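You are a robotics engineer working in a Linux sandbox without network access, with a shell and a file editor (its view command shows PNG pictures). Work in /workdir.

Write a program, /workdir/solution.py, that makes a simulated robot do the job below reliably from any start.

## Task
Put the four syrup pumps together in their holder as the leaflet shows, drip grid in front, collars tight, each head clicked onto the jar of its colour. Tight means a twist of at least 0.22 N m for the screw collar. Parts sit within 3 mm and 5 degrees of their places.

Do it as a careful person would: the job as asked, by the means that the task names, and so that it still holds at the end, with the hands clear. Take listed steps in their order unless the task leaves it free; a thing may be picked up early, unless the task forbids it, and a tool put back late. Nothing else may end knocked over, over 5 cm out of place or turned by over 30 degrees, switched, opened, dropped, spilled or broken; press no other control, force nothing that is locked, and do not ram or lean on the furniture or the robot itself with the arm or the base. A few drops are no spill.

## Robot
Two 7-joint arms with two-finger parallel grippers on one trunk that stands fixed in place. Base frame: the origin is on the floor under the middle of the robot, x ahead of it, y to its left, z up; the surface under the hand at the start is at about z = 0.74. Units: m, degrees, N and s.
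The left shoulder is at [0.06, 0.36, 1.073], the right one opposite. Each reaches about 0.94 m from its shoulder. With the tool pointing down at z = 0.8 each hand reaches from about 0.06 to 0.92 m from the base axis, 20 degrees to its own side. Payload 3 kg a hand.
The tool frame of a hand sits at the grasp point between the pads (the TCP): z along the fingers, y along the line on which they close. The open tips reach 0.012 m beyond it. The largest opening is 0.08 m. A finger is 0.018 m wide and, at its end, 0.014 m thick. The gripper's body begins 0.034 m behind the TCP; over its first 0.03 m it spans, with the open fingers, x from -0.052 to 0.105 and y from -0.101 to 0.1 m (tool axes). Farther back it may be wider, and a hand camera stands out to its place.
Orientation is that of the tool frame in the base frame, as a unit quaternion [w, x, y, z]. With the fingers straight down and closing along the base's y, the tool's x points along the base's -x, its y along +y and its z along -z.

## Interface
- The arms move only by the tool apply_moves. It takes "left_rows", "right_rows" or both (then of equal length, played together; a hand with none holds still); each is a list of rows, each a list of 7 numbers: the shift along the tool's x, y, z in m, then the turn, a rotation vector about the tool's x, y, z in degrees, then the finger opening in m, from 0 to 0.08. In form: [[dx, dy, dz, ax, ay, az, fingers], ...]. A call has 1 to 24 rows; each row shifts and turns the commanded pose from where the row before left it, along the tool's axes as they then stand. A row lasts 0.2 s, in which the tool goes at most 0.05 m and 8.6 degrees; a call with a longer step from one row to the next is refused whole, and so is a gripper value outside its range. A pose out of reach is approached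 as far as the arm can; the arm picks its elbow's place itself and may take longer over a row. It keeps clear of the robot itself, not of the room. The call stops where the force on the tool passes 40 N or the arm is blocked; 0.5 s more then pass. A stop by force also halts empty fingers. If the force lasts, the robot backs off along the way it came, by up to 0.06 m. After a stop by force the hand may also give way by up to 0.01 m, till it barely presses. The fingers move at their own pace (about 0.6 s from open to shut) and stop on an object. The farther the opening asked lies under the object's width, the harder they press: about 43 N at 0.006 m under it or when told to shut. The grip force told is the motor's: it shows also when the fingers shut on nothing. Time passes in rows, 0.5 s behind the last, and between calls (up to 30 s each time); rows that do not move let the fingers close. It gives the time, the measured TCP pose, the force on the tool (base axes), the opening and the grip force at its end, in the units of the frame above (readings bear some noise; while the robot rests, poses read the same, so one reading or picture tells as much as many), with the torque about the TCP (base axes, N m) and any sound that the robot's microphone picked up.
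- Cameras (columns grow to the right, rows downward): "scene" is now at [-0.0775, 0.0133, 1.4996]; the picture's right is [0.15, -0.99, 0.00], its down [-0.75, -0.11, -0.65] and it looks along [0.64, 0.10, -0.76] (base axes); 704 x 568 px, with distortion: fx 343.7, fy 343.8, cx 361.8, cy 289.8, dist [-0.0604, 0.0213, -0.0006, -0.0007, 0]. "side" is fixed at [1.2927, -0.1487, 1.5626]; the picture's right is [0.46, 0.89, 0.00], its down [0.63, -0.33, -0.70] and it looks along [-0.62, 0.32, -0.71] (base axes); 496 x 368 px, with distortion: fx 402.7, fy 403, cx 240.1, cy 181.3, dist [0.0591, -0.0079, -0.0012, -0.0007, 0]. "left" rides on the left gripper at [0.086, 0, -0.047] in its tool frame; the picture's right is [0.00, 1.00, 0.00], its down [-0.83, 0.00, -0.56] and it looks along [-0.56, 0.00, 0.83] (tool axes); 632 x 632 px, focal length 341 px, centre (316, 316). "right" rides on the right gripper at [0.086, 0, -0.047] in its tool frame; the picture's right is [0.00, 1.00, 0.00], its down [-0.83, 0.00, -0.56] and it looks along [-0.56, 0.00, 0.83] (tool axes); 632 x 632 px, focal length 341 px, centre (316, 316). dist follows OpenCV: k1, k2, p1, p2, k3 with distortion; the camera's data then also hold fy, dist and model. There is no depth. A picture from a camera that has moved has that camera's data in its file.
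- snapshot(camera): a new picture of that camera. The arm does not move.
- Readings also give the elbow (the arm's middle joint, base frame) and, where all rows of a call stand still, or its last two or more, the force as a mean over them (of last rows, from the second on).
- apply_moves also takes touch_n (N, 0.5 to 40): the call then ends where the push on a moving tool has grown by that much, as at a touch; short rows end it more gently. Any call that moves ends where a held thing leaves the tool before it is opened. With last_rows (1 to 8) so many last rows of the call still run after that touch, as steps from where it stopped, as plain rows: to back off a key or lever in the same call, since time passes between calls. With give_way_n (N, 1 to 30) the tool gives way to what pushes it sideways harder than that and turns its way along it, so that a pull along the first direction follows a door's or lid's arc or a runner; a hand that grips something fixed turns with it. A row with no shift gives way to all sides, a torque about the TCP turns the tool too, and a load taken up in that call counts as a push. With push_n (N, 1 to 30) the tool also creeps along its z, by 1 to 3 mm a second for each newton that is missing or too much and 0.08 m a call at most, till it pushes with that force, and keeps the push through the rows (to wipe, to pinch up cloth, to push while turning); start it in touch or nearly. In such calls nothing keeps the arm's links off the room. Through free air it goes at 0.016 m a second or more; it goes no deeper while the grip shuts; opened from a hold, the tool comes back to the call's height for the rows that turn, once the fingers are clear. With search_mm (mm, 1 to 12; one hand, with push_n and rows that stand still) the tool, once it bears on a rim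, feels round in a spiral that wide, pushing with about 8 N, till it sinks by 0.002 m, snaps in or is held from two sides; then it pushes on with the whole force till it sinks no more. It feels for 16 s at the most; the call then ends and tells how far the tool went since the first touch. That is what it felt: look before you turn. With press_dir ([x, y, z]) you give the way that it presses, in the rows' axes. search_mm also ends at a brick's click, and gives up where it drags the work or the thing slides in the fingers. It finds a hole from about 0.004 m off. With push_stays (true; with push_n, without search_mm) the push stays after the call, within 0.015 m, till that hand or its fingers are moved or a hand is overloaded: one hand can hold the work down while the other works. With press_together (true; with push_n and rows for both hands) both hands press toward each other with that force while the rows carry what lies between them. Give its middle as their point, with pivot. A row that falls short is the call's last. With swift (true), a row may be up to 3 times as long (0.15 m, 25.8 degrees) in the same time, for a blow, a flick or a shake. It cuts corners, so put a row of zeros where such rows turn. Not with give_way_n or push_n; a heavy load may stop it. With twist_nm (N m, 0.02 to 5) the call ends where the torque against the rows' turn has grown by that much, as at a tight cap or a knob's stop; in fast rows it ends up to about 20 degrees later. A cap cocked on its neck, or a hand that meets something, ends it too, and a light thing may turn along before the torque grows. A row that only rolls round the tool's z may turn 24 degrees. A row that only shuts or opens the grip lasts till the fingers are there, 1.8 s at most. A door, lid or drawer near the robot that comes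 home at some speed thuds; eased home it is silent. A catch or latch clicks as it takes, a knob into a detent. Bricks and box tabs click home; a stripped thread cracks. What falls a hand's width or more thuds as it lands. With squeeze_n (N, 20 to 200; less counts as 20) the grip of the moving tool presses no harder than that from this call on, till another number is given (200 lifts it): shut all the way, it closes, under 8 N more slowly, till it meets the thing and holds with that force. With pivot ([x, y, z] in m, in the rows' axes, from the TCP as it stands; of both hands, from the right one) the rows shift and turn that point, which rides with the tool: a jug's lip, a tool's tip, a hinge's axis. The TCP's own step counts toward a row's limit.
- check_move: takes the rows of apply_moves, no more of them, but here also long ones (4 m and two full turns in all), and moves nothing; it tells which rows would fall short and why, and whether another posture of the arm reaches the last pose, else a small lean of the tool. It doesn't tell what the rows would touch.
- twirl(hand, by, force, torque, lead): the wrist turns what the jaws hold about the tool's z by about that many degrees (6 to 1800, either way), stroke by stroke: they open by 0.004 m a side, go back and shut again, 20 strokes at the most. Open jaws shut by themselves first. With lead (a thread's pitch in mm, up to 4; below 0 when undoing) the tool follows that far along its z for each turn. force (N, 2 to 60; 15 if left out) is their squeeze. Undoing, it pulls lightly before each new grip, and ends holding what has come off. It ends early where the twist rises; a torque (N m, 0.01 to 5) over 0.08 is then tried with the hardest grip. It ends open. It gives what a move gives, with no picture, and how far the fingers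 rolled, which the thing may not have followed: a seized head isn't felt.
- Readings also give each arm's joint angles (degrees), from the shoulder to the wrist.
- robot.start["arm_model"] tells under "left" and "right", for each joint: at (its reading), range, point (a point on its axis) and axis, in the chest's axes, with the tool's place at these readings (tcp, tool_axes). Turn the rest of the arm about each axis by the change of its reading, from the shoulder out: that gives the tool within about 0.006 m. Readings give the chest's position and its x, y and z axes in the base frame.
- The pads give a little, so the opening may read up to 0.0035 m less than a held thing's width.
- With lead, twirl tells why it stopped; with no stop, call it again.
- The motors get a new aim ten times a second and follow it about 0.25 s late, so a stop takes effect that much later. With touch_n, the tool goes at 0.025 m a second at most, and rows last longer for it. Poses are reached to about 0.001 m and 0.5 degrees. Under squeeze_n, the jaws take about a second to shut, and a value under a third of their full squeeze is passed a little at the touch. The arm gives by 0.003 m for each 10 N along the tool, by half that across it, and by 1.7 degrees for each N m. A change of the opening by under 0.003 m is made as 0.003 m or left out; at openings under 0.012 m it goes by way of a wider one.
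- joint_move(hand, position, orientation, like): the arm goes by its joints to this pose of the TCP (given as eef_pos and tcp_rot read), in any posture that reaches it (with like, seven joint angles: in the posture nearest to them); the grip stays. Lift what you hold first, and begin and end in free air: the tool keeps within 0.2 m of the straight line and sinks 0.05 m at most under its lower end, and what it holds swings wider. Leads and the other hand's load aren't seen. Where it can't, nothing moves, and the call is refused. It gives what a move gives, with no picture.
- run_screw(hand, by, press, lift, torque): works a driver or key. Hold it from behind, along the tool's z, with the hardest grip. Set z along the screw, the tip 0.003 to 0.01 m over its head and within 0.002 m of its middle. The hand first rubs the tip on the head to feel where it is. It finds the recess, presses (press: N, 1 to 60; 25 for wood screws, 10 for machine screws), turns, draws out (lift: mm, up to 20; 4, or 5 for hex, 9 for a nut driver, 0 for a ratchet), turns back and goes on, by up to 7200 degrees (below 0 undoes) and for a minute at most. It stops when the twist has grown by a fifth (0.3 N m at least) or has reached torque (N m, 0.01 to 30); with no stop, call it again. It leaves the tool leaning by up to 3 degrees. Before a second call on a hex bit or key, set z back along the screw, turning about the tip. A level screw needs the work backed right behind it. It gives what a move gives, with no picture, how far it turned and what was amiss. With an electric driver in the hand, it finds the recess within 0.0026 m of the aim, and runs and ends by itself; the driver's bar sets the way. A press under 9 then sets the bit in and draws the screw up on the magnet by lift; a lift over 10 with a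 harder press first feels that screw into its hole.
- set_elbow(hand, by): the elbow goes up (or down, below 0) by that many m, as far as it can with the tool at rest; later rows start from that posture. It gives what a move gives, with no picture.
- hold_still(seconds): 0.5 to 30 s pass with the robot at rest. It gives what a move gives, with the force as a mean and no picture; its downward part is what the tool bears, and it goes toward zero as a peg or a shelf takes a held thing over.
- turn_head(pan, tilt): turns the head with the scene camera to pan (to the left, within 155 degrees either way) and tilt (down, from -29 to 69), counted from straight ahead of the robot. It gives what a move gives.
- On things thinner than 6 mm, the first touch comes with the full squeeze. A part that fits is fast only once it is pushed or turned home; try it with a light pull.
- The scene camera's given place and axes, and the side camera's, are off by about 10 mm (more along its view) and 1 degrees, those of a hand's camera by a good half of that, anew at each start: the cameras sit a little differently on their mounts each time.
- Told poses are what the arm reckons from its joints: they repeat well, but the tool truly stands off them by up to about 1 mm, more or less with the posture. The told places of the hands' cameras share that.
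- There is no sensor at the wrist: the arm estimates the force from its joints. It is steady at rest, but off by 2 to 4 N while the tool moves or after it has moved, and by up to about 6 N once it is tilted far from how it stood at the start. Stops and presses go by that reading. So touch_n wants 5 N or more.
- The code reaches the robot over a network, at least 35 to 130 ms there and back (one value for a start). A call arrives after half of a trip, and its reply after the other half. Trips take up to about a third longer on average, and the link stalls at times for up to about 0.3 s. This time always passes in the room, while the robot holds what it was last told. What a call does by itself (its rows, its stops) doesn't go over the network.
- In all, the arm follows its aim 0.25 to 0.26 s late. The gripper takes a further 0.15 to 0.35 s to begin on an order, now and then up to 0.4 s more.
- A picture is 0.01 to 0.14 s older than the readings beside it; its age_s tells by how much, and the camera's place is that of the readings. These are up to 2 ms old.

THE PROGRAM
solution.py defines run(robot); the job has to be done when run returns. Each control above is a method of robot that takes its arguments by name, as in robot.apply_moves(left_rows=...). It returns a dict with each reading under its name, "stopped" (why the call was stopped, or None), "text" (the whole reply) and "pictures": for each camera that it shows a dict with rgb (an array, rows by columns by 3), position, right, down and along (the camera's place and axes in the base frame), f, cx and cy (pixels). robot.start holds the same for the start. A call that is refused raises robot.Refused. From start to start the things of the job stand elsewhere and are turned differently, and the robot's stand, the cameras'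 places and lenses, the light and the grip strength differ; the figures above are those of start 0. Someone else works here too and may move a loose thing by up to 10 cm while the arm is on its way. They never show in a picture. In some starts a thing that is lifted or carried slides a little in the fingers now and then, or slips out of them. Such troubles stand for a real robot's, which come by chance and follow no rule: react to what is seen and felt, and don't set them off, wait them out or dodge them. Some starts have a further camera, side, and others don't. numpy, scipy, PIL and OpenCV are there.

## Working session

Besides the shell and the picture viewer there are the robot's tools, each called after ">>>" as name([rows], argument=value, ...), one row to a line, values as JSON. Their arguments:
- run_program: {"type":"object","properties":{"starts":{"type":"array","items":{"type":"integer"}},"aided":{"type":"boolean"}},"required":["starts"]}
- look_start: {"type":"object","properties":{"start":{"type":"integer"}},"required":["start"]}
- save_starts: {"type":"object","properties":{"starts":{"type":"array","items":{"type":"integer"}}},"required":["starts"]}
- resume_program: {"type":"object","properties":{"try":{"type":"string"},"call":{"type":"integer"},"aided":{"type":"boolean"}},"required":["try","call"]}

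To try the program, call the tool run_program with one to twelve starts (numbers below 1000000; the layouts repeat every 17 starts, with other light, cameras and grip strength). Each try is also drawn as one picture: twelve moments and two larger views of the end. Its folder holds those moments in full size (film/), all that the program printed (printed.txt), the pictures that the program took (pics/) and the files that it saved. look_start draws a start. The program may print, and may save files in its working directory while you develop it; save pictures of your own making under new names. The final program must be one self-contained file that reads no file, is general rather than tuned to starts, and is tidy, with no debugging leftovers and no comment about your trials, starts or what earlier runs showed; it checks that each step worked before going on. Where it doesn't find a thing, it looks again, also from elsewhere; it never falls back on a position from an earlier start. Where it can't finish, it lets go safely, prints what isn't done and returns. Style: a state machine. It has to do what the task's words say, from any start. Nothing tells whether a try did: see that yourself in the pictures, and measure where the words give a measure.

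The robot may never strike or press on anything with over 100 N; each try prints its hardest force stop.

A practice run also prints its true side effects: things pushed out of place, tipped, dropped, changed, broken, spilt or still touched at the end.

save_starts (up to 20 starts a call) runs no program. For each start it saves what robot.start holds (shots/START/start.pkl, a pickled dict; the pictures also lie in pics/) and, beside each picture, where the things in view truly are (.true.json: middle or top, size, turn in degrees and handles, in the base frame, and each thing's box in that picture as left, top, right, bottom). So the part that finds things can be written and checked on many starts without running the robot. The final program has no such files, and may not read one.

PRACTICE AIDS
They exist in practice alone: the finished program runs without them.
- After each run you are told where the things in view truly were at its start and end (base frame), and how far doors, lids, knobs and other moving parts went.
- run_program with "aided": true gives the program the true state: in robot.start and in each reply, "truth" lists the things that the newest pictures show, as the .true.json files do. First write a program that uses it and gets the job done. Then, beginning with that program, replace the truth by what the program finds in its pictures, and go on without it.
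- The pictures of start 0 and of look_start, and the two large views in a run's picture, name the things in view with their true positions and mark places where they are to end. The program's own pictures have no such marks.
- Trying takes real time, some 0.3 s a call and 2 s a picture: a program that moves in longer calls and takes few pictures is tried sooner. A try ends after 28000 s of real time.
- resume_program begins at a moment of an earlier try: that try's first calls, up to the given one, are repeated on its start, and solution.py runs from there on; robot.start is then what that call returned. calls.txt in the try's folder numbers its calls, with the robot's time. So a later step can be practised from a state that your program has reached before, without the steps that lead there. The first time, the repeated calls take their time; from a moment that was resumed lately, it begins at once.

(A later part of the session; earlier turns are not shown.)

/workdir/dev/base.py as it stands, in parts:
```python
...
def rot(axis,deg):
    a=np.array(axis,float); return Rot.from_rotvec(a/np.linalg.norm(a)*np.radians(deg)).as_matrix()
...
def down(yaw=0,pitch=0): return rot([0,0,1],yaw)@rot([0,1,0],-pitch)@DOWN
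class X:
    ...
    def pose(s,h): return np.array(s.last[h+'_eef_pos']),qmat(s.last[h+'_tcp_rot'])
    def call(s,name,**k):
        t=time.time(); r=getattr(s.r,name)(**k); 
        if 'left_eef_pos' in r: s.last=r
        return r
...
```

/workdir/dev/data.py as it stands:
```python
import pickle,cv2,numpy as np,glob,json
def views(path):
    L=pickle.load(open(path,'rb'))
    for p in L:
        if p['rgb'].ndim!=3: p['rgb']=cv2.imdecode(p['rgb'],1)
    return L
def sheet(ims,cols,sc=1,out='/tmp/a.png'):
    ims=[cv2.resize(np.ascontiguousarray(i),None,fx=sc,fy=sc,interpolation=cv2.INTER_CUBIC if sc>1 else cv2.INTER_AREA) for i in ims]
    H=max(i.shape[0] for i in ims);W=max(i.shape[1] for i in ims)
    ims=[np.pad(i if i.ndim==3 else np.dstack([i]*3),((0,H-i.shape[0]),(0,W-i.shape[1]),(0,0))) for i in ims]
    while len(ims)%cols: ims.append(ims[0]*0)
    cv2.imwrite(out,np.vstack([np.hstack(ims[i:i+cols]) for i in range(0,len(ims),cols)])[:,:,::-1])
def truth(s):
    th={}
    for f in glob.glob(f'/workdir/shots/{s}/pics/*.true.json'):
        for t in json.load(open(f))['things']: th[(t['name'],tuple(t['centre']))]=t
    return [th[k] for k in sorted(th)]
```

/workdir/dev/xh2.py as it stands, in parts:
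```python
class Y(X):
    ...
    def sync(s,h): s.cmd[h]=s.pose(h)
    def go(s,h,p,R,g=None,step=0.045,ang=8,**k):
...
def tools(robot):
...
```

```bash
cd /workdir/dev; cat > e7.py <<'EOF'
def run(robot):
    x,snap,tr,grip,say=tools(robot)
    x.go('right',[0.5,-0.35,1.05],down())
    h='left'; J=np.array([0.6545,-0.0855,0.772])
    x.go(h,[0.684,0.404,0.95],down(-2),0.07); x.go(h,[0.684,0.404,0.820],down(-2)); grip(h,0)
    x.go(h,[0.684,0.404,0.875],down(-2),step=0.02)
    if x.last['left_opening']<0.02: return
    x.go(h,[0.654,0.2,0.875],down(0));x.go(h,[*J[:2],0.875],down(0))
    def s2(r): print(np.round((np.array(r[h+'_eef_pos'])-x.cmd[h][0])*1e3,1),r[h+'_force'],r[h+'_ft_torque'],tr('grape',show=False))
    for e in ((-1.5,-1.5),(1.5,1.5),(1.5,-1.5),(-1.5,1.5),(-2.2,0),(0,-2.2),(0,0)):
        print('err',e)
        O=J+[e[0]*1e-3,e[1]*1e-3,0]; d=np.array([1,1,0.]); c=d*0.028+[0,0,-0.08]
        def at(corner,t):
            Q=rot(np.cross([0,0,1],d),t) if t else np.eye(3)
            return O+d*0.028+np.array(corner)*1e-3-Q@c,Q@down()
        x.go(h,*at([-4,-4,10],8))
        x.go(h,*at([-4,-4,-4.5],8),step=0.003)
        x.go(h,*at([3,-2,-4.5],8),step=0.002)
        s2(x.go(h,*at([3,2.5,-4.5],8),step=0.002))
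        for t,a in ((6,3.4),(4,3.8),(2,4.2),(0,4.5)): r=x.go(h,*at([a,2.5,-4.5],t))
        s2(r)
        r=x.go(h,*at([4.5,2,-7],0))
        s2(x.go(h,*at([0,0,-12],0),step=0.002))
        s2(x.go(h,*at([0,0,-27],0),step=0.003,touch_n=10))
        if x.pose(h)[0][2]>0.835: return
        grip(h,0.066); x.go(h,J+[0,0,0.052],down()); print(tr('grape',show=False))
        if e!=(0,0): grip(h,0); x.go(h,[*J[:2],0.875],down(0),step=0.01); tr('grape')
    p,R=x.pose(h); x.go(h,p+[0,0,0.1],R); tr('grape')
    x.go(h,[0.5,0.4,1.0],down(0))
EOF
cat base.py xh2.py e7.py > ../solution.py
```

```text
(no output)
```

>>> run_program(starts=[24], aided=true)

```text
start 24: the program ran to its end; ended at 140 s after 154 calls; force stops 0; side effects: none; picture: runs/014_start24/film.png
truly, at the start (base frame, m): drip grid middle [0.752, 0.006, 0.75], turned -89.0 degrees; strawberry syrup jar middle [0.79, 0.235, 0.792], turned 72.0 degrees; pump body middle [0.49, 0.014, 0.752], turned 167.0 degrees; pineapple syrup jar middle [0.77, 0.318, 0.792], turned -83.0 degrees; pump body middle [0.467, -0.26, 0.752], turned 116.0 degrees; mint syrup jar middle [0.801, 0.475, 0.792], turned -53.0 degrees; pump body middle [0.833, -0.025, 0.752], turned -17.0 degrees; grape syrup jar middle [0.684, 0.404, 0.792], turned -92.0 degrees; pump body middle [0.828, -0.31, 0.752], turned 17.0 degrees; screw collar middle [0.573, -0.152, 0.749], turned 69.0 degrees; red pump head middle [0.474, 0.289, 0.754], turned -54.0 degrees; screw collar middle [0.593, -0.309, 0.749], turned 27.0 degrees; yellow pump head middle [0.464, 0.447, 0.754], turned -63.0 degrees; screw collar middle [0.524, -0.433, 0.749], turned 147.0 degrees; green pump head middle [0.628, 0.295, 0.754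], turned -81.0 degrees; screw collar middle [0.605, -0.393, 0.749], turned -89.0 degrees
truly, at the end (base frame, m): drip grid middle [0.752, 0.006, 0.75], turned -89.0 degrees; strawberry syrup jar middle [0.79, 0.235, 0.792], turned 72.0 degrees; pump body middle [0.49, 0.014, 0.752], turned 167.0 degrees; pineapple syrup jar middle [0.77, 0.318, 0.792], turned -83.0 degrees; pump body middle [0.467, -0.26, 0.752], turned 116.0 degrees; mint syrup jar middle [0.801, 0.475, 0.792], turned -53.0 degrees; pump body middle [0.833, -0.025, 0.752], turned -17.0 degrees; grape syrup jar middle [0.654, -0.086, 0.796], turned -90.0 degrees; pump body middle [0.828, -0.31, 0.752], turned 17.0 degrees; screw collar middle [0.573, -0.152, 0.749], turned 69.0 degrees; red pump head middle [0.474, 0.289, 0.754], turned -54.0 degrees; screw collar middle [0.593, -0.309, 0.749], turned 27.0 degrees; yellow pump head middle [0.464, 0.447, 0.754], turned -63.0 degrees; screw collar middle [0.524, -0.433, 0.749], turned 147.0 degrees; green pump head middle [0.628, 0.295, 0.754], turned -81.0 degrees; screw collar middle [0.605, -0.393, 0.749], turned -89.0 degrees
0.796], -89.0, 0, [0.744, 0.848])]
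grip 0.0559 31.7 64.9
   grape [([0.654, -0.086, 0.847], -90.0, 0, [0.795, 0.899])]
err (-1.5, 1.5)
[-1.3 -2.4 -2.3] [-2.3, -3.3, 0.6] [-0.17, -0.13, -0.01] [([0.661, -0.079, 0.824], -90.0, 9, [0.767, 0.882])]
[-1.6 -1.5 -1.3] [-0.9, -0.8, 0.6] [-0.4, 0.21, -0.01] [([0.656, -0.084, 0.82], -90.0, 1, [0.768, 0.873])]
[ 0.2 -0.1 -1.6] [2.2, 0.4, 1.5] [-0.17, -0.12, 0.04] [([0.654, -0.084, 0.813], -90.0, 0, [0.76, 0.865])]
[ 0.4 -0.3 -1.1] [2.6, -0.3, 2.4] [0.09, -0.27, 0.05] [([0.654, -0.084, 0.798], -90.0, 0, [0.746, 0.85])]
grip 0.066 0.0 80.2
[([0.654, -0.085, 0.796], -90.0, 0, [0.744, 0.848])]
grip 0.0559 31.8 82.7
   grape [([0.655, -0.086, 0.847], -90.0, 0, [0.795, 0.899])]
err (-2.2, 0)
[-1.4 -1.4 -2.4] [-1.3, -3.8, -0.6] [-0.1, -0.02, -0.21] [([0.661, -0.079, 0.825], -90.0, 8, [0.767, 0.882])]
[-1.5 -0.9 -2.3] [-1.1, 0.9, 0.1] [-0.37, 0.14, 0.01] [([0.656, -0.084, 0.82], -90.0, 0, [0.767, 0.872])]
[ 0.2 -0.4 -2. ] [3.8, 2.4, 1.0] [-0.11, -0.19, -0.09] [([0.654, -0.086, 0.812], -90.0, 0, [0.76, 0.864])]
[ 0.1 -0.4 -1.9] [2.3, -0.3, 1.3] [0.14, -0.23, 0.02] [([0.654, -0.086, 0.798], -90.0, 0, [0.745, 0.85])]
grip 0.066 0.1 98.0
[([0.654, -0.086, 0.796], -90.0, 0, [0.744, 0.848])]
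grip 0.0559 32.0 100.6
   grape [([0.654, -0.086, 0.847], -90.0, 0, [0.795, 0.899])]
err (0, -2.2)
[-2.4 -1.  -3.6] [-4.9, -1.3, 1.5] [0.08, -0.1, 0.11] [([0.661, -0.081, 0.823], -90.0, 8, [0.766, 0.881])]
[-2.2 -0.3 -3.1] [-1.1, 1.7, 0.1] [0.01, -0.04, -0.05] [([0.657, -0.086, 0.819], -90.0, 1, [0.766, 0.872])]
[-0.2  0.6 -2.2] [1.8, 5.7, 2.5] [0.35, -0.15, -0.03] [([0.655, -0.087, 0.813], -90.0, 1, [0.76, 0.865])]
[ 0.   0.7 -3. ] [-0.1, 5.9, 3.8] [0.14, -0.13, -0.04] [([0.655, -0.087, 0.797], -90.0, 1, [0.744, 0.849])]
grip 0.066 0.0 116.4
[([0.654, -0.086, 0.796], -90.0, 0, [0.744, 0.848])]
grip 0.0559 31.8 118.8
   grape [([0.655, -0.086, 0.847], -90.0, 0, [0.795, 0.899])]
err (0, 0)
[-2.3 -1.2 -3.7] [-5.3, -2.9, -1.0] [0.09, -0.08, 0.01] [([0.662, -0.079, 0.824], -90.0, 9, [0.767, 0.882])]
[-2.5 -1.  -3.3] [-3.6, 1.1, 0.0] [-0.27, 0.16, -0.03] [([0.657, -0.084, 0.82], -90.0, 2, [0.767, 0.873])]
[-0.4 -0.4 -3.3] [1.7, 1.5, 1.2] [-0.08, -0.25, -0.07] [([0.655, -0.086, 0.812], -90.0, 1, [0.76, 0.865])]
[-1.1 -0.5 -4. ] [0.1, 1.8, 0.5] [0.05, -0.28, 0.02] [([0.655, -0.086, 0.796], -90.0, 1, [0.744, 0.849])]
grip 0.066 0.1 133.9
[([0.654, -0.086, 0.796], -90.0, 0, [0.744, 0.848])]
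   grape [([0.654, -0.086, 0.796], -90.0, 0, [0.744, 0.848])]
```

```bash
cd /workdir; cut -c1-150 $(ls -d runs/* | tail -1)/printed.txt | grep -v '^grip' | head -30
```

```text
err (-1.5, -1.5)
[-0.6 -0.4 -0.3] [-1.0, -1.4, -0.6] [0.02, -0.08, 0.06] [([0.66, -0.079, 0.824], -90.0, 8, [0.767, 0.881])]
[-0.9 -0.1 -0.3] [-0.1, 1.6, -0.8] [-0.17, 0.06, 0.0] [([0.656, -0.085, 0.819], -90.0, 0, [0.767, 0.871])]
[ 0.9  0.3 -0.4] [4.3, 1.5, -0.8] [0.08, -0.17, -0.12] [([0.654, -0.086, 0.811], -90.0, 0, [0.759, 0.864])]
[1.  0.5 0.3] [2.8, 1.8, 2.3] [0.24, -0.25, -0.07] [([0.654, -0.086, 0.797], -90.0, 0, [0.745, 0.849])]
[([0.654, -0.086, 0.796], -90.0, 0, [0.744, 0.848])]
   grape [([0.654, -0.086, 0.847], -90.0, 0, [0.795, 0.899])]
err (1.5, 1.5)
[-2.6 -2.6 -2. ] [-6.4, -4.5, -0.4] [-0.26, -0.06, -0.07] [([0.661, -0.079, 0.823], -90.0, 9, [0.766, 0.88])]
[-2.9 -2.1 -1.1] [-2.7, -1.1, -0.2] [-0.43, 0.3, -0.05] [([0.657, -0.084, 0.819], -90.0, 1, [0.766, 0.872])]
[-0.4  0.2 -0.9] [0.1, 0.3, 0.7] [-0.03, 0.07, -0.01] [([0.655, -0.084, 0.812], -90.0, 1, [0.759, 0.864])]
[-0.2  0.1 -1.1] [0.1, 0.1, 1.4] [0.01, 0.0, 0.12] [([0.655, -0.084, 0.796], -90.0, 1, [0.744, 0.849])]
[([0.654, -0.084, 0.796], -90.0, 0, [0.744, 0.848])]
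   grape [([0.654, -0.086, 0.847], -90.0, 0, [0.795, 0.899])]
err (1.5, -1.5)
[-2.4 -0.9 -1.9] [-5.9, -2.2, -0.2] [0.1, -0.27, -0.05] [([0.662, -0.08, 0.824], -90.0, 9, [0.766, 0.881])]
[-1.7 -0.9 -1.3] [-3.1, 1.5, -0.2] [-0.1, 0.02, -0.02] [([0.658, -0.085, 0.819], -90.0, 2, [0.766, 0.873])]
[ 0.3  0.2 -1. ] [1.0, 3.0, 1.9] [0.13, -0.07, -0.01] [([0.656, -0.087, 0.812], -90.0, 2, [0.759, 0.865])]
[ 0.   0.4 -1.3] [0.3, 3.9, 3.5] [0.06, -0.33, 0.11] [([0.656, -0.086, 0.797], -90.0, 2, [0.744, 0.85])]
[([0.654, -0.086, 0.796], -89.0, 0, [0.744, 0.848])]
   grape [([0.654, -0.086, 0.847], -90.0, 0, [0.795, 0.899])]
err (-1.5, 1.5)
[-1.3 -2.4 -2.3] [-2.3, -3.3, 0.6] [-0.17, -0.13, -0.01] [([0.661, -0.079, 0.824], -90.0, 9, [0.767, 0.882])]
[-1.6 -1.5 -1.3] [-0.9, -0.8, 0.6] [-0.4, 0.21, -0.01] [([0.656, -0.084, 0.82], -90.0, 1, [0.768, 0.873])]
[ 0.2 -0.1 -1.6] [2.2, 0.4, 1.5] [-0.17, -0.12, 0.04] [([0.654, -0.084, 0.813], -90.0, 0, [0.76, 0.865])]
[ 0.4 -0.3 -1.1] [2.6, -0.3, 2.4] [0.09, -0.27, 0.05] [([0.654, -0.084, 0.798], -90.0, 0, [0.746, 0.85])]
[([0.654, -0.085, 0.796], -90.0, 0, [0.744, 0.848])]
   grape [([0.655, -0.086, 0.847], -90.0, 0, [0.795, 0.899])]
err (-2.2, 0)
[-1.4 -1.4 -2.4] [-1.3, -3.8, -0.6] [-0.1, -0.02, -0.21] [([0.661, -0.079, 0.825], -90.0, 8, [0.767, 0.882])]
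```

```bash
cd /workdir/dev; cat > e8.py <<'EOF'
def run(robot):
    x,snap,tr,grip,say=tools(robot)
    J=np.array([0.6545,-0.0855]); h='right'
    ax=rot([0,0,1],26)@rot([0,1,0],-7)@[1,0,0]; P=np.array([0.467,-0.26,0.7522])+0.058*ax; R=down(26,-38)
    x.go(h,P-0.1*R[:,2],R,0.04); x.sync(h); x.go(h,P,R,step=0.02); grip(h,0); snap(h)
    say(x.go(h,P+[0,0,0.04],R,step=0.02),h)
    x.go(h,P+[0,0,0.25],R); R=down(26,45); x.go(h,[*J,1.0],R); L=tr('body',near=J); snap(h)
    say(x.go(h,[*J,0.93],R,step=0.01),h); snap(h)
    say(x.go(h,[*J,0.880],R,step=0.002,touch_n=6),h); snap(h);tr('body',near=J)
    grip(h,0.04); p,R=x.pose(h); x.go(h,p-0.06*R[:,2],R); tr('body',near=J); snap(h)
    x.go(h,[0.55,-0.3,0.95],down())
    C=np.array([0.593,-0.309])
    x.go(h,[*C,0.80],down(),0.06); x.sync(h); x.go(h,[*C,0.759-0.007+0.012],down(),step=0.01); grip(h,0); snap(h)
    x.go(h,[*C,0.80],down(),step=0.02); tr('collar',near=C)
    x.go(h,[*C,0.93],down());  x.go(h,[*J,0.93],down()); snap(h); tr('collar',near=J)
    say(x.go(h,[*J,0.90],down(),step=0.002,touch_n=6),h); snap(h)
    say(x.go(h,[*J,0.855],down(),step=0.002,touch_n=6),h); snap(h); tr('collar',near=J); tr('body',near=J)
EOF
cat base.py xh2.py e8.py > ../solution.py
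```

```text
(no output)
```

>>> resume_program(try="runs/014_start24", call=154, aided=true)

```text
start 24: the program ran to its end; ended at 181 s after 36 calls; force stops 1, the hardest at 48 N; side effects: sirope pump2 is still touched; picture: runs/015_start24/film.png
truly, at the start (base frame, m): drip grid middle [0.752, 0.006, 0.75], turned -89.0 degrees; strawberry syrup jar middle [0.79, 0.235, 0.792], turned 72.0 degrees; pump body middle [0.49, 0.014, 0.752], turned 167.0 degrees; pineapple syrup jar middle [0.77, 0.318, 0.792], turned -83.0 degrees; pump body middle [0.467, -0.26, 0.752], turned 116.0 degrees; mint syrup jar middle [0.801, 0.475, 0.792], turned -53.0 degrees; pump body middle [0.833, -0.025, 0.752], turned -17.0 degrees; grape syrup jar middle [0.684, 0.404, 0.792], turned -92.0 degrees; pump body middle [0.828, -0.31, 0.752], turned 17.0 degrees; screw collar middle [0.573, -0.152, 0.749], turned 69.0 degrees; red pump head middle [0.474, 0.289, 0.754], turned -54.0 degrees; screw collar middle [0.593, -0.309, 0.749], turned 27.0 degrees; yellow pump head middle [0.464, 0.447, 0.754], turned -63.0 degrees; screw collar middle [0.524, -0.433, 0.749], turned 147.0 degrees; green pump head middle [0.628, 0.295, 0.754], turned -81.0 degrees; screw collar middle [0.605, -0.393, 0.749], turned -89.0 degrees
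truly, at the end (base frame, m): drip grid middle [0.752, 0.006, 0.75], turned -89.0 degrees; strawberry syrup jar middle [0.79, 0.235, 0.792], turned 72.0 degrees; pump body middle [0.49, 0.014, 0.752], turned 167.0 degrees; pineapple syrup jar middle [0.77, 0.318, 0.792], turned -83.0 degrees; pump body middle [0.655, -0.085, 0.825], turned 106.0 degrees; mint syrup jar middle [0.801, 0.475, 0.792], turned -53.0 degrees; pump body middle [0.833, -0.025, 0.752], turned -17.0 degrees; grape syrup jar middle [0.654, -0.086, 0.796], turned -90.0 degrees; screw collar middle [0.573, -0.152, 0.749], turned 69.0 degrees; red pump head middle [0.474, 0.289, 0.754], turned -54.0 degrees; screw collar middle [0.593, -0.309, 0.749], turned 27.0 degrees; yellow pump head middle [0.464, 0.447, 0.754], turned -63.0 degrees; screw collar middle [0.524, -0.433, 0.749], turned 147.0 degrees; green pump head middle [0.628, 0.295, 0.754], turned -81.0 degrees; screw collar middle [0.605, -0.393, 0.749], turned -89.0 degrees; purple pump head middle [0.564, 0.421, 0.754], turned -92.0 degrees
grip 0.0118 32.1 145.2
  > 146.9 [0.5194, -0.2348, 0.7991] [-1.6, 0.3, -2.6] [-0.1, 0.11, -0.07] 0.0118 -2.8 []
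   body [([0.654, -0.085, 0.942], 106.0, 0, [0.872, 1.011])]
  > 154.3 [0.6551, -0.0855, 0.9294] [1.9, -2.1, 1.0] [0.12, 0.32, 0.12] 0.0118 1.8 []
stopped stopped in row 2 (right hand): the force on the to
  > 161.0 [0.6552, -0.0856, 0.8832] [-0.9, -2.4, 2.3] [-0.01, 0.13, 0.02] 0.0118 1.6 ["stopped in row 2 (right hand): the force on the tool changed by as much as was asked; the commanded pose now lies on the row's line, as far along as the tool got"]
   body [([0.655, -0.085, 0.825], 105.0, 0, [0.756, 0.894])]
grip 0.0396 0.0 162.3
   body [([0.655, -0.085, 0.825], 105.0, 0, [0.756, 0.894])]
stopped stopped in row 4 (right hand): the force on the to
grip 0.0 25.1 171.0
   collar [([0.593, -0.309, 0.749], 27.0, 0, [0.74, 0.759])]
   collar [([0.573, -0.152, 0.749], 69.0, 0, [0.74, 0.759])]
stopped stopped in row 15 (right hand): the force on the t
  > 179.8 [0.6551, -0.0863, 0.9056] [-2.3, -0.9, 1.4] [0.11, -0.09, 0.03] 0.0 27.8 ["stopped in row 15 (right hand): the force on the tool changed by as much as was asked; the commanded pose now lies on the row's line, as far along as the tool got"]
stopped stopped in row 3 (right hand): the force on the to
  > 181.0 [0.6551, -0.0863, 0.9056] [-3.4, -1.4, 1.7] [0.08, -0.36, 0.02] 0.0 27.8 ["stopped in row 3 (right hand): the force on the tool changed by as much as was asked; the commanded pose now lies on the row's line, as far along as the tool got"]
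   collar [([0.573, -0.152, 0.749], 69.0, 0, [0.74, 0.759])]
   body [([0.655, -0.085, 0.825], 106.0, 0, [0.756, 0.894])]
```

```bash
cd /workdir/dev; python3 -c "
from data import *
L=views('../runs/015_start24/log.pkl')
print([(p['state']['right_eef_pos']) for p in L])
sheet([p['rgb'] for p in L][:6],3,0.7)
"
```

```text
[[0.5191, -0.2349, 0.7598], [0.6542, -0.0853, 1.0], [0.6551, -0.0855, 0.9294], [0.6552, -0.0856, 0.8832], [0.6165, -0.1042, 0.925], [0.5991, -0.3091, 0.7886], [0.6553, -0.0862, 0.9284], [0.6551, -0.0863, 0.9056], [0.6551, -0.0863, 0.9056]]
```

View /tmp/a.png

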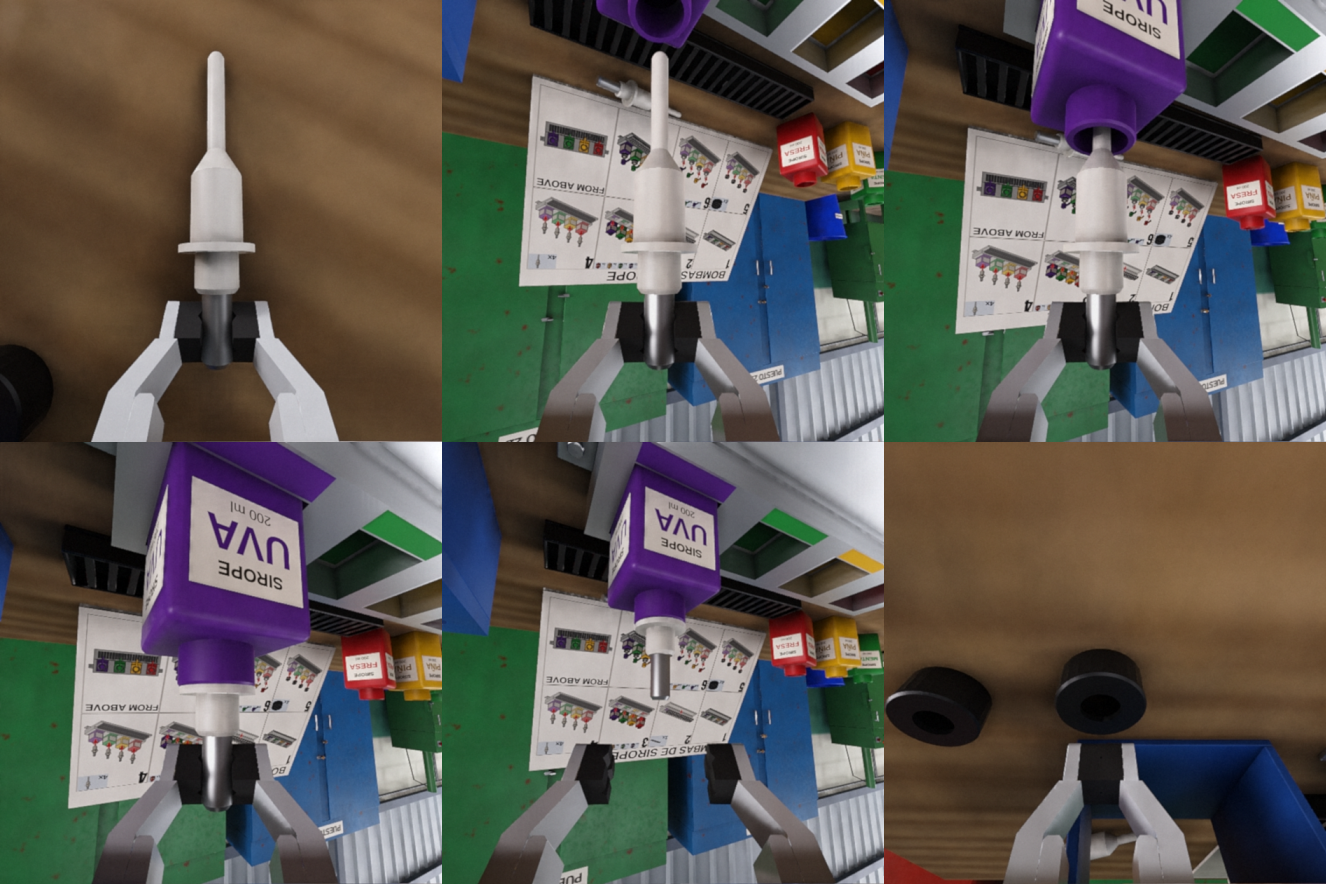

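```bash
cd /workdir/dev; tail -22 ../runs/015_start24/calls.txt; cat > e8.py <<'EOF'
def run(robot):
    x,snap,tr,grip,say=tools(robot)
    J=np.array([0.655,-0.0855]); h='right'
    x.go(h,[0.52,-0.4,0.95],down())
    C=np.array([0.524,-0.433])
    x.go(h,[*C,0.80],down(),0.06); x.sync(h); x.go(h,[*C,0.759-0.007+0.012],down(),step=0.01); grip(h,0); snap(h)
    x.go(h,[*C,0.80],down(),step=0.02); tr('collar',near=C)
    x.go(h,[*C,0.93],down());  x.go(h,[*J,0.93],down()); snap(h); tr('collar',near=J)
    say(x.go(h,[*J,0.90],down(),step=0.002,touch_n=6),h); snap(h)
    say(x.go(h,[*J,0.855],down(),step=0.002,touch_n=6),h); snap(h); tr('collar',near=J); tr('body',near=J)
EOF
cat base.py xh2.py e8.py > ../solution.py
```

```text
169 161.1 s snapshot
170 162.3 s apply_moves
171 163.7 s apply_moves
172 163.7 s snapshot
173 163.8 s snapshot
174 166.2 s apply_moves
175 168.0 s apply_moves
176 169.4 s apply_moves
177 171.0 s apply_moves
178 171.1 s snapshot
179 172.3 s apply_moves
180 172.4 s snapshot
181 173.9 s apply_moves
182 176.1 s apply_moves
183 176.2 s snapshot
184 176.2 s snapshot
185 179.8 s apply_moves
186 179.8 s snapshot
187 181.0 s apply_moves
188 181.1 s snapshot
189 181.2 s snapshot
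190 181.3 s snapshot
```

>>> resume_program(try="runs/015_start24", call=174, aided=true)

```text
start 24: the program ran to its end; ended at 187 s after 17 calls; force stops 0; side effects: sirope collar3 is still touched; picture: runs/016_start24/film.png
truly, at the start (base frame, m): drip grid middle [0.752, 0.006, 0.75], turned -89.0 degrees; strawberry syrup jar middle [0.79, 0.235, 0.792], turned 72.0 degrees; pump body middle [0.49, 0.014, 0.752], turned 167.0 degrees; pineapple syrup jar middle [0.77, 0.318, 0.792], turned -83.0 degrees; pump body middle [0.467, -0.26, 0.752], turned 116.0 degrees; mint syrup jar middle [0.801, 0.475, 0.792], turned -53.0 degrees; pump body middle [0.833, -0.025, 0.752], turned -17.0 degrees; grape syrup jar middle [0.684, 0.404, 0.792], turned -92.0 degrees; pump body middle [0.828, -0.31, 0.752], turned 17.0 degrees; screw collar middle [0.573, -0.152, 0.749], turned 69.0 degrees; red pump head middle [0.474, 0.289, 0.754], turned -54.0 degrees; screw collar middle [0.593, -0.309, 0.749], turned 27.0 degrees; yellow pump head middle [0.464, 0.447, 0.754], turned -63.0 degrees; screw collar middle [0.524, -0.433, 0.749], turned 147.0 degrees; green pump head middle [0.628, 0.295, 0.754], turned -81.0 degrees; screw collar middle [0.605, -0.393, 0.749], turned -89.0 degrees
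truly, at the end (base frame, m): drip grid middle [0.752, 0.006, 0.75], turned -89.0 degrees; strawberry syrup jar middle [0.79, 0.235, 0.792], turned 72.0 degrees; pump body middle [0.49, 0.014, 0.752], turned 167.0 degrees; pineapple syrup jar middle [0.77, 0.318, 0.792], turned -83.0 degrees; pump body middle [0.654, -0.086, 0.825], turned 100.0 degrees; mint syrup jar middle [0.801, 0.475, 0.792], turned -53.0 degrees; pump body middle [0.833, -0.025, 0.752], turned -17.0 degrees; grape syrup jar middle [0.654, -0.086, 0.796], turned -90.0 degrees; screw collar middle [0.573, -0.152, 0.749], turned 69.0 degrees; red pump head middle [0.474, 0.289, 0.754], turned -54.0 degrees; screw collar middle [0.593, -0.309, 0.749], turned 27.0 degrees; yellow pump head middle [0.464, 0.447, 0.754], turned -63.0 degrees; screw collar middle [0.654, -0.086, 0.851], turned 147.0 degrees; green pump head middle [0.628, 0.295, 0.754], turned -81.0 degrees; screw collar middle [0.605, -0.393, 0.749], turned -89.0 degrees; purple pump head middle [0.564, 0.421, 0.754], turned -92.0 degrees
grip 0.043 31.9 172.8
   collar [([0.523, -0.432, 0.785], 147.0, 0, [0.776, 0.795])]
   collar [([0.654, -0.086, 0.915], 147.0, 0, [0.906, 0.925])]
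  > 182.6 [0.6549, -0.0858, 0.8997] [-0.3, -0.9, -0.2] [0.06, 0.05, 0.06] 0.043 28.5 []
stopped stopped in row 19 (right hand): the force on the t
  > 187.1 [0.6553, -0.086, 0.8648] [-0.4, -2.2, 0.9] [0.29, -0.1, 0.13] 0.043 28.9 ["stopped in row 19 (right hand): the force on the tool changed by as much as was asked; the commanded pose now lies on the row's line, as far along as the tool got"]
   collar [([0.654, -0.086, 0.851], 147.0, 0, [0.841, 0.86])]
   body [([0.654, -0.086, 0.825], 100.0, 0, [0.756, 0.894])]
```

```bash
cd /workdir/dev; python3 -c "
from data import *
L=views('../runs/016_start24/log.pkl')
sheet([p['rgb'][150:560,120:520] for p in L][:4],4,1)
"
```

```text
(no output)
```

View /tmp/a.png

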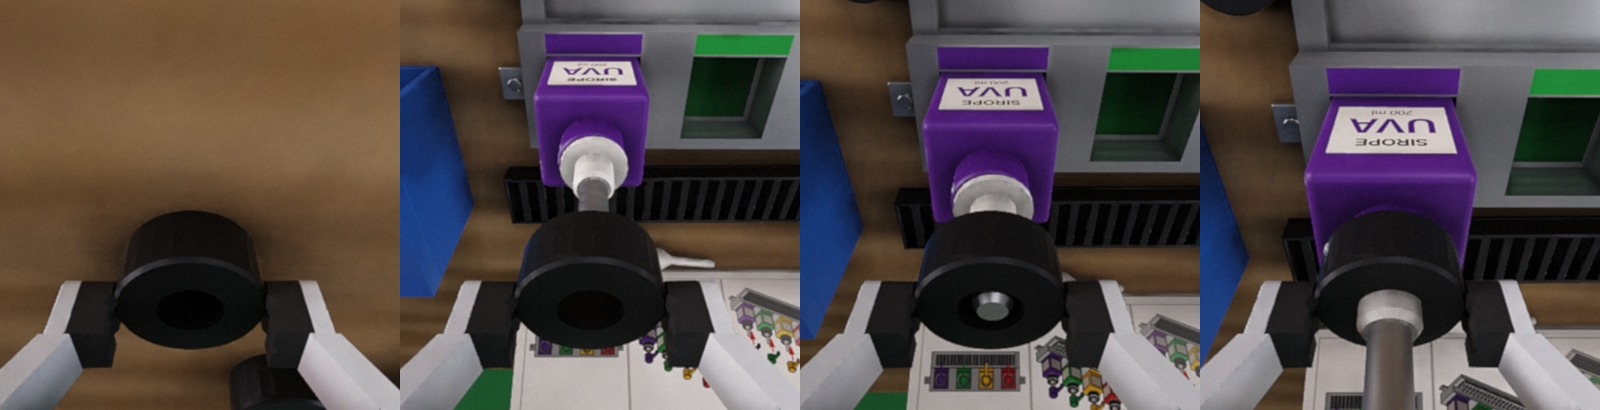

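```bash
cd /workdir/dev; tail -3 ../runs/016_start24/calls.txt; cat > e8.py <<'EOF'
def run(robot):
    x,snap,tr,grip,say=tools(robot)
    J=np.array([0.655,-0.0855]); h='right'
    for i in range(5):
        r=x.call('twirl',hand=h,by=180,force=15,torque=0.3,lead=3); say(r,h); tr('collar',near=J); tr('body',near=J); snap(h)
        if i==0: print([k for k in r.keys()], r['stopped'])
    print([t for t in robot.snapshot(camera='side')['truth'] if 'collar' in t['name']][-2:])
EOF
cat base.py xh2.py e8.py > ../solution.py
```

```text
189 187.1 s snapshot
190 187.2 s snapshot
191 187.3 s snapshot
```

>>> resume_program(try="runs/016_start24", call=191, aided=true)

```text
start 24: the program ran to its end; ended at 278 s after 21 calls; force stops 0; side effects: none; picture: runs/017_start24/film.png
truly, at the start (base frame, m): drip grid middle [0.752, 0.006, 0.75], turned -89.0 degrees; strawberry syrup jar middle [0.79, 0.235, 0.792], turned 72.0 degrees; pump body middle [0.49, 0.014, 0.752], turned 167.0 degrees; pineapple syrup jar middle [0.77, 0.318, 0.792], turned -83.0 degrees; pump body middle [0.467, -0.26, 0.752], turned 116.0 degrees; mint syrup jar middle [0.801, 0.475, 0.792], turned -53.0 degrees; pump body middle [0.833, -0.025, 0.752], turned -17.0 degrees; grape syrup jar middle [0.684, 0.404, 0.792], turned -92.0 degrees; pump body middle [0.828, -0.31, 0.752], turned 17.0 degrees; screw collar middle [0.573, -0.152, 0.749], turned 69.0 degrees; red pump head middle [0.474, 0.289, 0.754], turned -54.0 degrees; screw collar middle [0.593, -0.309, 0.749], turned 27.0 degrees; yellow pump head middle [0.464, 0.447, 0.754], turned -63.0 degrees; screw collar middle [0.524, -0.433, 0.749], turned 147.0 degrees; green pump head middle [0.628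, 0.295, 0.754], turned -81.0 degrees; screw collar middle [0.605, -0.393, 0.749], turned -89.0 degrees
truly, at the end (base frame, m): drip grid middle [0.752, 0.006, 0.75], turned -89.0 degrees; strawberry syrup jar middle [0.79, 0.235, 0.792], turned 72.0 degrees; pump body middle [0.49, 0.014, 0.752], turned 167.0 degrees; pineapple syrup jar middle [0.77, 0.318, 0.792], turned -83.0 degrees; pump body middle [0.655, -0.085, 0.825], turned 104.0 degrees; mint syrup jar middle [0.801, 0.475, 0.792], turned -53.0 degrees; pump body middle [0.833, -0.025, 0.752], turned -17.0 degrees; grape syrup jar middle [0.655, -0.085, 0.796], turned -89.0 degrees; screw collar middle [0.573, -0.152, 0.749], turned 69.0 degrees; red pump head middle [0.474, 0.289, 0.754], turned -54.0 degrees; screw collar middle [0.593, -0.309, 0.749], turned 27.0 degrees; yellow pump head middle [0.464, 0.447, 0.754], turned -63.0 degrees; screw collar middle [0.655, -0.085, 0.844], turned 146.0 degrees; green pump head middle [0.628, 0.295, 0.754], turned -81.0 degrees; screw collar middle [0.605, -0.393, 0.749], turned -89.0 degrees; purple pump head middle [0.564, 0.421, 0.754], turned -92.0 degrees
  > 205.4 [0.6556, -0.085, 0.8639] [-0.2, -0.5, 0.8] [0.06, 0.02, -0.02] 0.0653 28.7 ['fingers rolled: 180.0', 'strokes: 3']
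   collar [([0.655, -0.084, 0.849], -32.0, 0, [0.839, 0.858])]
   body [([0.655, -0.085, 0.825], 100.0, 0, [0.756, 0.894])]
['stopped', 'text', 'time', 'left_eef_pos', 'left_tcp_rot', 'left_force', 'left_mean force', 'left_ft_torque', 'left_opening', 'left_gripper_force', 'left_joint angles', 'left_elbow', 'right_eef_pos', 'right_tcp_rot', 'right_force', 'right_mean force', 'right_ft_torque', 'right_opening', 'right_gripper_force', 'right_joint angles', 'right_elbow', 'chest position', 'chest axes', 'head pan, tilt', 'fingers rolled', 'strokes', 'truth', 'pictures'] None
  > 224.8 [0.6553, -0.0857, 0.8634] [0.5, -1.8, 0.7] [0.19, 0.05, -0.09] 0.0653 28.7 ['fingers rolled: 180.0', 'strokes: 3']
   collar [([0.655, -0.085, 0.847], 147.0, 0, [0.838, 0.857])]
   body [([0.654, -0.085, 0.825], 99.0, 0, [0.756, 0.894])]
  > 243.8 [0.6543, -0.0844, 0.8627] [0.0, -0.7, 0.2] [0.11, -0.05, 0.01] 0.0653 28.8 ['fingers rolled: 180.0', 'strokes: 3']
   collar [([0.655, -0.085, 0.846], -31.0, 0, [0.837, 0.856])]
   body [([0.656, -0.085, 0.825], 102.0, 0, [0.756, 0.894])]
  > 263.1 [0.6539, -0.0839, 0.8622] [0.0, -1.6, 1.1] [0.07, 0.07, -0.04] 0.0653 28.2 ['fingers rolled: 180.0', 'strokes: 3']
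   collar [([0.655, -0.085, 0.845], 151.0, 0, [0.835, 0.854])]
   body [([0.655, -0.085, 0.825], 102.0, 0, [0.756, 0.894])]
  > 277.3 [0.6539, -0.0852, 0.862] [0.0, -2.5, 0.0] [0.22, 0.07, -0.03] 0.0658 49.8 ['fingers rolled: 12.0', 'strokes: 2', 'stopped: the twist at the wrist rose to the torque asked for']
   collar [([0.655, -0.085, 0.844], 146.0, 0, [0.835, 0.854])]
   body [([0.655, -0.085, 0.825], 104.0, 0, [0.756, 0.894])]
[{'name': 'screw collar', 'centre': [0.655, -0.085, 0.844], 'size': [0.044, 0.044, 0.019], 'yaw': 146.0, 'tilt': 0, 'foot_top_z': [0.835, 0.854]}, {'name': 'screw collar', 'centre': [0.605, -0.393, 0.749], 'size': [0.044, 0.044, 0.019], 'yaw': -89.0, 'tilt': 0, 'foot_top_z': [0.74, 0.759]}]
```

```bash
cd /workdir/dev; tail -22 ../runs/017_start24/calls.txt | grep -n twirl; cat > e8.py <<'EOF'
def run(robot):
    x,snap,tr,grip,say=tools(robot)
    J=np.array([0.655,-0.0855]); h='right'
    p,R=x.pose(h); x.go(h,[*J,0.860],R,step=0.002); r=grip(h,0); say(r,h)
    def T(r): return (round(np.degrees(np.arctan2(*x.pose(h)[1][[0,1],1])),1),r[h+'_ft_torque'][2],r[h+'_force'][2],[(l[1],l[3][1]) for l in tr('collar',near=J,show=False)],tr('grape',show=False)[0][1],[l for l in r['text'].split('\n') if 'sound' in l or 'hear' in l])
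    print(T(r))
    for i in range(18):
        r=x.call('apply_moves',right_rows=[[0,0,0,0,0,3,0],[0,0,0,0,0,0,0],[0,0,0,0,0,0,0]]); print(T(r))
    for i in range(6):
        r=x.call('apply_moves',right_rows=[[0,0,0,0,0,-3,0],[0,0,0,0,0,0,0],[0,0,0,0,0,0,0]]); print(T(r))
EOF
cat base.py xh2.py e8.py > ../solution.py
```

```text
2:192 205.4 s twirl
6:196 224.8 s twirl
10:200 243.8 s twirl
14:204 263.1 s twirl
18:208 277.3 s twirl
```

>>> resume_program(try="runs/017_start24", call=212, aided=true)

```text
start 24: the program ran to its end; ended at 312 s after 76 calls; force stops 0; side effects: sirope collar3 is still touched; picture: runs/018_start24/film.png
truly, at the start (base frame, m): drip grid middle [0.752, 0.006, 0.75], turned -89.0 degrees; strawberry syrup jar middle [0.79, 0.235, 0.792], turned 72.0 degrees; pump body middle [0.49, 0.014, 0.752], turned 167.0 degrees; pineapple syrup jar middle [0.77, 0.318, 0.792], turned -83.0 degrees; pump body middle [0.467, -0.26, 0.752], turned 116.0 degrees; mint syrup jar middle [0.801, 0.475, 0.792], turned -53.0 degrees; pump body middle [0.833, -0.025, 0.752], turned -17.0 degrees; grape syrup jar middle [0.684, 0.404, 0.792], turned -92.0 degrees; pump body middle [0.828, -0.31, 0.752], turned 17.0 degrees; screw collar middle [0.573, -0.152, 0.749], turned 69.0 degrees; red pump head middle [0.474, 0.289, 0.754], turned -54.0 degrees; screw collar middle [0.593, -0.309, 0.749], turned 27.0 degrees; yellow pump head middle [0.464, 0.447, 0.754], turned -63.0 degrees; screw collar middle [0.524, -0.433, 0.749], turned 147.0 degrees; green pump head middle [0.628, 0.295, 0.754], turned -81.0 degrees; screw collar middle [0.605, -0.393, 0.749], turned -89.0 degrees
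truly, at the end (base frame, m): drip grid middle [0.752, 0.006, 0.75], turned -89.0 degrees; strawberry syrup jar middle [0.79, 0.235, 0.792], turned 72.0 degrees; pump body middle [0.49, 0.014, 0.752], turned 167.0 degrees; pineapple syrup jar middle [0.77, 0.318, 0.792], turned -83.0 degrees; pump body middle [0.655, -0.085, 0.825], turned 104.0 degrees; mint syrup jar middle [0.801, 0.475, 0.792], turned -53.0 degrees; pump body middle [0.833, -0.025, 0.752], turned -17.0 degrees; grape syrup jar middle [0.655, -0.085, 0.796], turned -88.0 degrees; screw collar middle [0.573, -0.152, 0.749], turned 69.0 degrees; red pump head middle [0.474, 0.289, 0.754], turned -54.0 degrees; screw collar middle [0.593, -0.309, 0.749], turned 27.0 degrees; yellow pump head middle [0.464, 0.447, 0.754], turned -63.0 degrees; screw collar middle [0.655, -0.085, 0.844], turned 143.0 degrees; green pump head middle [0.628, 0.295, 0.754], turned -81.0 degrees; screw collar middle [0.605, -0.393, 0.749], turned -89.0 degrees; purple pump head middle [0.564, 0.421, 0.754], turned -92.0 degrees
grip 0.0425 32.6 280.5
  > 280.5 [0.6551, -0.0851, 0.8604] [0.3, -1.7, -0.3] [0.11, -0.01, -0.01] 0.0425 49.7 []
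(np.float64(24.1), -0.01, -0.3, [(146.0, 0.854)], -89.0, [])
(np.float64(27.1), 0.0, -0.1, [(143.0, 0.854)], -92.0, [])
(np.float64(29.2), 0.61, 1.0, [(140.0, 0.854)], -92.0, [])
(np.float64(32.2), 0.57, 0.9, [(140.0, 0.854)], -92.0, [])
(np.float64(35.2), 0.43, 0.9, [(139.0, 0.854)], -92.0, [])
(np.float64(38.5), 0.48, -0.5, [(139.0, 0.854)], -92.0, [])
(np.float64(41.6), 0.31, 0.1, [(139.0, 0.854)], -92.0, [])
(np.float64(44.4), 0.24, 2.1, [(139.0, 0.854)], -92.0, [])
(np.float64(47.6), 0.19, 2.0, [(139.0, 0.854)], -92.0, [])
(np.float64(50.8), 0.05, 1.3, [(139.0, 0.854)], -92.0, [])
(np.float64(54.0), 0.07, 0.3, [(139.0, 0.854)], -92.0, [])
(np.float64(56.5), 0.51, 2.0, [(139.0, 0.854)], -92.0, [])
(np.float64(59.0), 0.51, 0.5, [(139.0, 0.854)], -92.0, [])
(np.float64(61.8), 0.62, -0.1, [(138.0, 0.854)], -92.0, [])
(np.float64(65.2), 0.43, -0.7, [(138.0, 0.854)], -92.0, [])
(np.float64(68.2), 0.36, -0.4, [(138.0, 0.854)], -92.0, [])
(np.float64(71.4), 0.31, -0.6, [(138.0, 0.854)], -92.0, [])
(np.float64(74.5), 0.37, 1.6, [(137.0, 0.854)], -92.0, [])
(np.float64(77.5), 0.22, 2.0, [(137.0, 0.854)], -92.0, [])
(np.float64(75.2), 0.01, 1.1, [(140.0, 0.854)], -90.0, [])
(np.float64(72.8), -0.37, 1.3, [(142.0, 0.854)], -88.0, [])
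(np.float64(69.8), -0.3, 2.3, [(142.0, 0.854)], -88.0, [])
(np.float64(66.9), -0.38, 2.2, [(142.0, 0.854)], -88.0, [])
(np.float64(63.6), -0.19, 1.5, [(143.0, 0.854)], -88.0, [])
(np.float64(60.6), -0.18, -0.6, [(143.0, 0.854)], -88.0, [])
```

```bash
cd /workdir/dev; cat > e8.py <<'EOF'
def run(robot):
    x,snap,tr,grip,say=tools(robot)
    J=np.array([0.655,-0.0855]); h='right'
    p,R=x.pose(h); x.go(h,[*J,0.860],R,step=0.002); r=grip(h,0)
    def T(r): return (round(float(np.degrees(np.arctan2(*x.pose(h)[1][[0,1],1]))),1),r[h+'_ft_torque'][2],tr('collar',near=J,show=False)[0][1]-tr('grape',show=False)[0][1])
    out=[]
    for i in range(12):
        r=x.call('apply_moves',right_rows=[[0,0,0,0,0,-1.2,0],[0,0,0,0,0,0,0],[0,0,0,0,0,0,0]]); out.append(T(r))
    print(out)
    r=x.call('twirl',hand=h,by=180,force=15,torque=0.33,lead=3); say(r,h); x.sync(h); x.grip[h]=0.066
    p,R=x.pose(h); x.go(h,p+[0,0,0.1],R); x.go(h,[0.5,-0.35,1.05],down())
    h='left'; H=np.array([0.586,0.420])
    x.go(h,[*H,0.88],down(-2),0.055); x.sync(h); x.go(h,[*H,0.757],down(-2),step=0.02); grip(h,0); snap(h)
    x.go(h,[*H,0.93],down(-2)); x.go(h,[*J,0.93],down()); snap(h); tr('purple',near=J)
    say(x.go(h,[*J,0.88],down(),step=0.002,touch_n=6),h); snap(h); tr('purple',near=J)
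EOF
cat base.py xh2.py e8.py > ../solution.py
```

```text
(no output)
```

>>> resume_program(try="runs/017_start24", call=212, aided=true)

```text
start 24: the program ran to its end; ended at 328 s after 52 calls; force stops 0; side effects: sirope head grape is still touched; picture: runs/019_start24/film.png
truly, at the start (base frame, m): drip grid middle [0.752, 0.006, 0.75], turned -89.0 degrees; strawberry syrup jar middle [0.79, 0.235, 0.792], turned 72.0 degrees; pump body middle [0.49, 0.014, 0.752], turned 167.0 degrees; pineapple syrup jar middle [0.77, 0.318, 0.792], turned -83.0 degrees; pump body middle [0.467, -0.26, 0.752], turned 116.0 degrees; mint syrup jar middle [0.801, 0.475, 0.792], turned -53.0 degrees; pump body middle [0.833, -0.025, 0.752], turned -17.0 degrees; grape syrup jar middle [0.684, 0.404, 0.792], turned -92.0 degrees; pump body middle [0.828, -0.31, 0.752], turned 17.0 degrees; screw collar middle [0.573, -0.152, 0.749], turned 69.0 degrees; red pump head middle [0.474, 0.289, 0.754], turned -54.0 degrees; screw collar middle [0.593, -0.309, 0.749], turned 27.0 degrees; yellow pump head middle [0.464, 0.447, 0.754], turned -63.0 degrees; screw collar middle [0.524, -0.433, 0.749], turned 147.0 degrees; green pump head middle [0.628, 0.295, 0.754], turned -81.0 degrees; screw collar middle [0.605, -0.393, 0.749], turned -89.0 degrees
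truly, at the end (base frame, m): drip grid middle [0.752, 0.006, 0.75], turned -89.0 degrees; strawberry syrup jar middle [0.79, 0.235, 0.792], turned 72.0 degrees; pump body middle [0.49, 0.014, 0.752], turned 167.0 degrees; pineapple syrup jar middle [0.77, 0.318, 0.792], turned -83.0 degrees; pump body middle [0.655, -0.085, 0.825], turned 103.0 degrees; mint syrup jar middle [0.801, 0.475, 0.792], turned -53.0 degrees; pump body middle [0.833, -0.025, 0.752], turned -17.0 degrees; grape syrup jar middle [0.655, -0.085, 0.796], turned -90.0 degrees; pump body middle [0.828, -0.31, 0.752], turned 17.0 degrees; screw collar middle [0.573, -0.152, 0.749], turned 69.0 degrees; red pump head middle [0.474, 0.289, 0.754], turned -54.0 degrees; screw collar middle [0.593, -0.309, 0.749], turned 27.0 degrees; yellow pump head middle [0.464, 0.447, 0.754], turned -63.0 degrees; screw collar middle [0.655, -0.085, 0.844], turned 144.0 degrees; green pump head middle [0.628, 0.295, 0.754], turned -81.0 degrees; screw collar middle [0.605, -0.393, 0.749], turned -89.0 degrees
grip 0.0425 32.6 280.5
[(23.2, -0.01, 235.0), (21.7, 0.1, 235.0), (20.6, 0.03, 235.0), (19.7, -0.12, 235.0), (18.5, -0.25, 235.0), (17.2, -0.17, 236.0), (15.9, -0.08, 238.0), (14.4, -0.02, 239.0), (13.6, 0.04, 240.0), (12.2, -0.01, 241.0), (11.1, 0.03, 242.0), (9.8, -0.04, 244.0)]
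  > 308.5 [0.6541, -0.0852, 0.8604] [1.3, -1.9, -0.1] [0.25, 0.16, -0.07] 0.0638 53.2 ['fingers rolled: 12.0', 'strokes: 2', 'stopped: the twist at the wrist rose to the torque asked for']
grip 0.0319 31.9 318.6
   purple []
stopped stopped in row 15 (left hand): the force on the to
  > 327.5 [0.6557, -0.0856, 0.9065] [-1.5, 1.2, 2.4] [0.0, -0.33, 0.07] 0.0319 37.5 ["stopped in row 15 (left hand): the force on the tool changed by as much as was asked; the commanded pose now lies on the row's line, as far along as the tool got"]
   purple []
```

```bash
cd /workdir/dev; tail -1 ../runs/019_start24/calls.txt; cat > e8.py <<'EOF'
def run(robot):
    x,snap,tr,grip,say=tools(robot)
    J=np.array([0.655,-0.0855]); h='left'
    tr('purple',cam='left')
    for f in (6,10,15,20,26):
        r=x.call('apply_moves',left_rows=[[0,0,0,0,0,0,0]]*5,push_n=f); say(r,h); tr('purple',cam='left'); 
    tr('body',cam='left',near=J)
    x.sync(h); x.grip[h]=0; p,R=x.pose(h)
    say(x.go(h,p+[0,0,0.001],R),h)
    for i in range(3):
        say(x.go(h,p+[0,0,0.002+0.001*i],R),h); tr('purple',cam='left'); tr('grape',cam='left')
    x.go(h,p,R)
    r=x.go(h,p,rot([0,0,1],8)@R); say(r,h); tr('purple',cam='left');tr('body',cam='left',near=J);tr('grape',cam='left')
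    r=x.go(h,p,R)
    grip(h,0.05); x.go(h,p+[0,0,0.08],R); snap(h); tr('purple',cam='left')
EOF
cat base.py xh2.py e8.py > ../solution.py
```

```text
264 327.7 s snapshot
```

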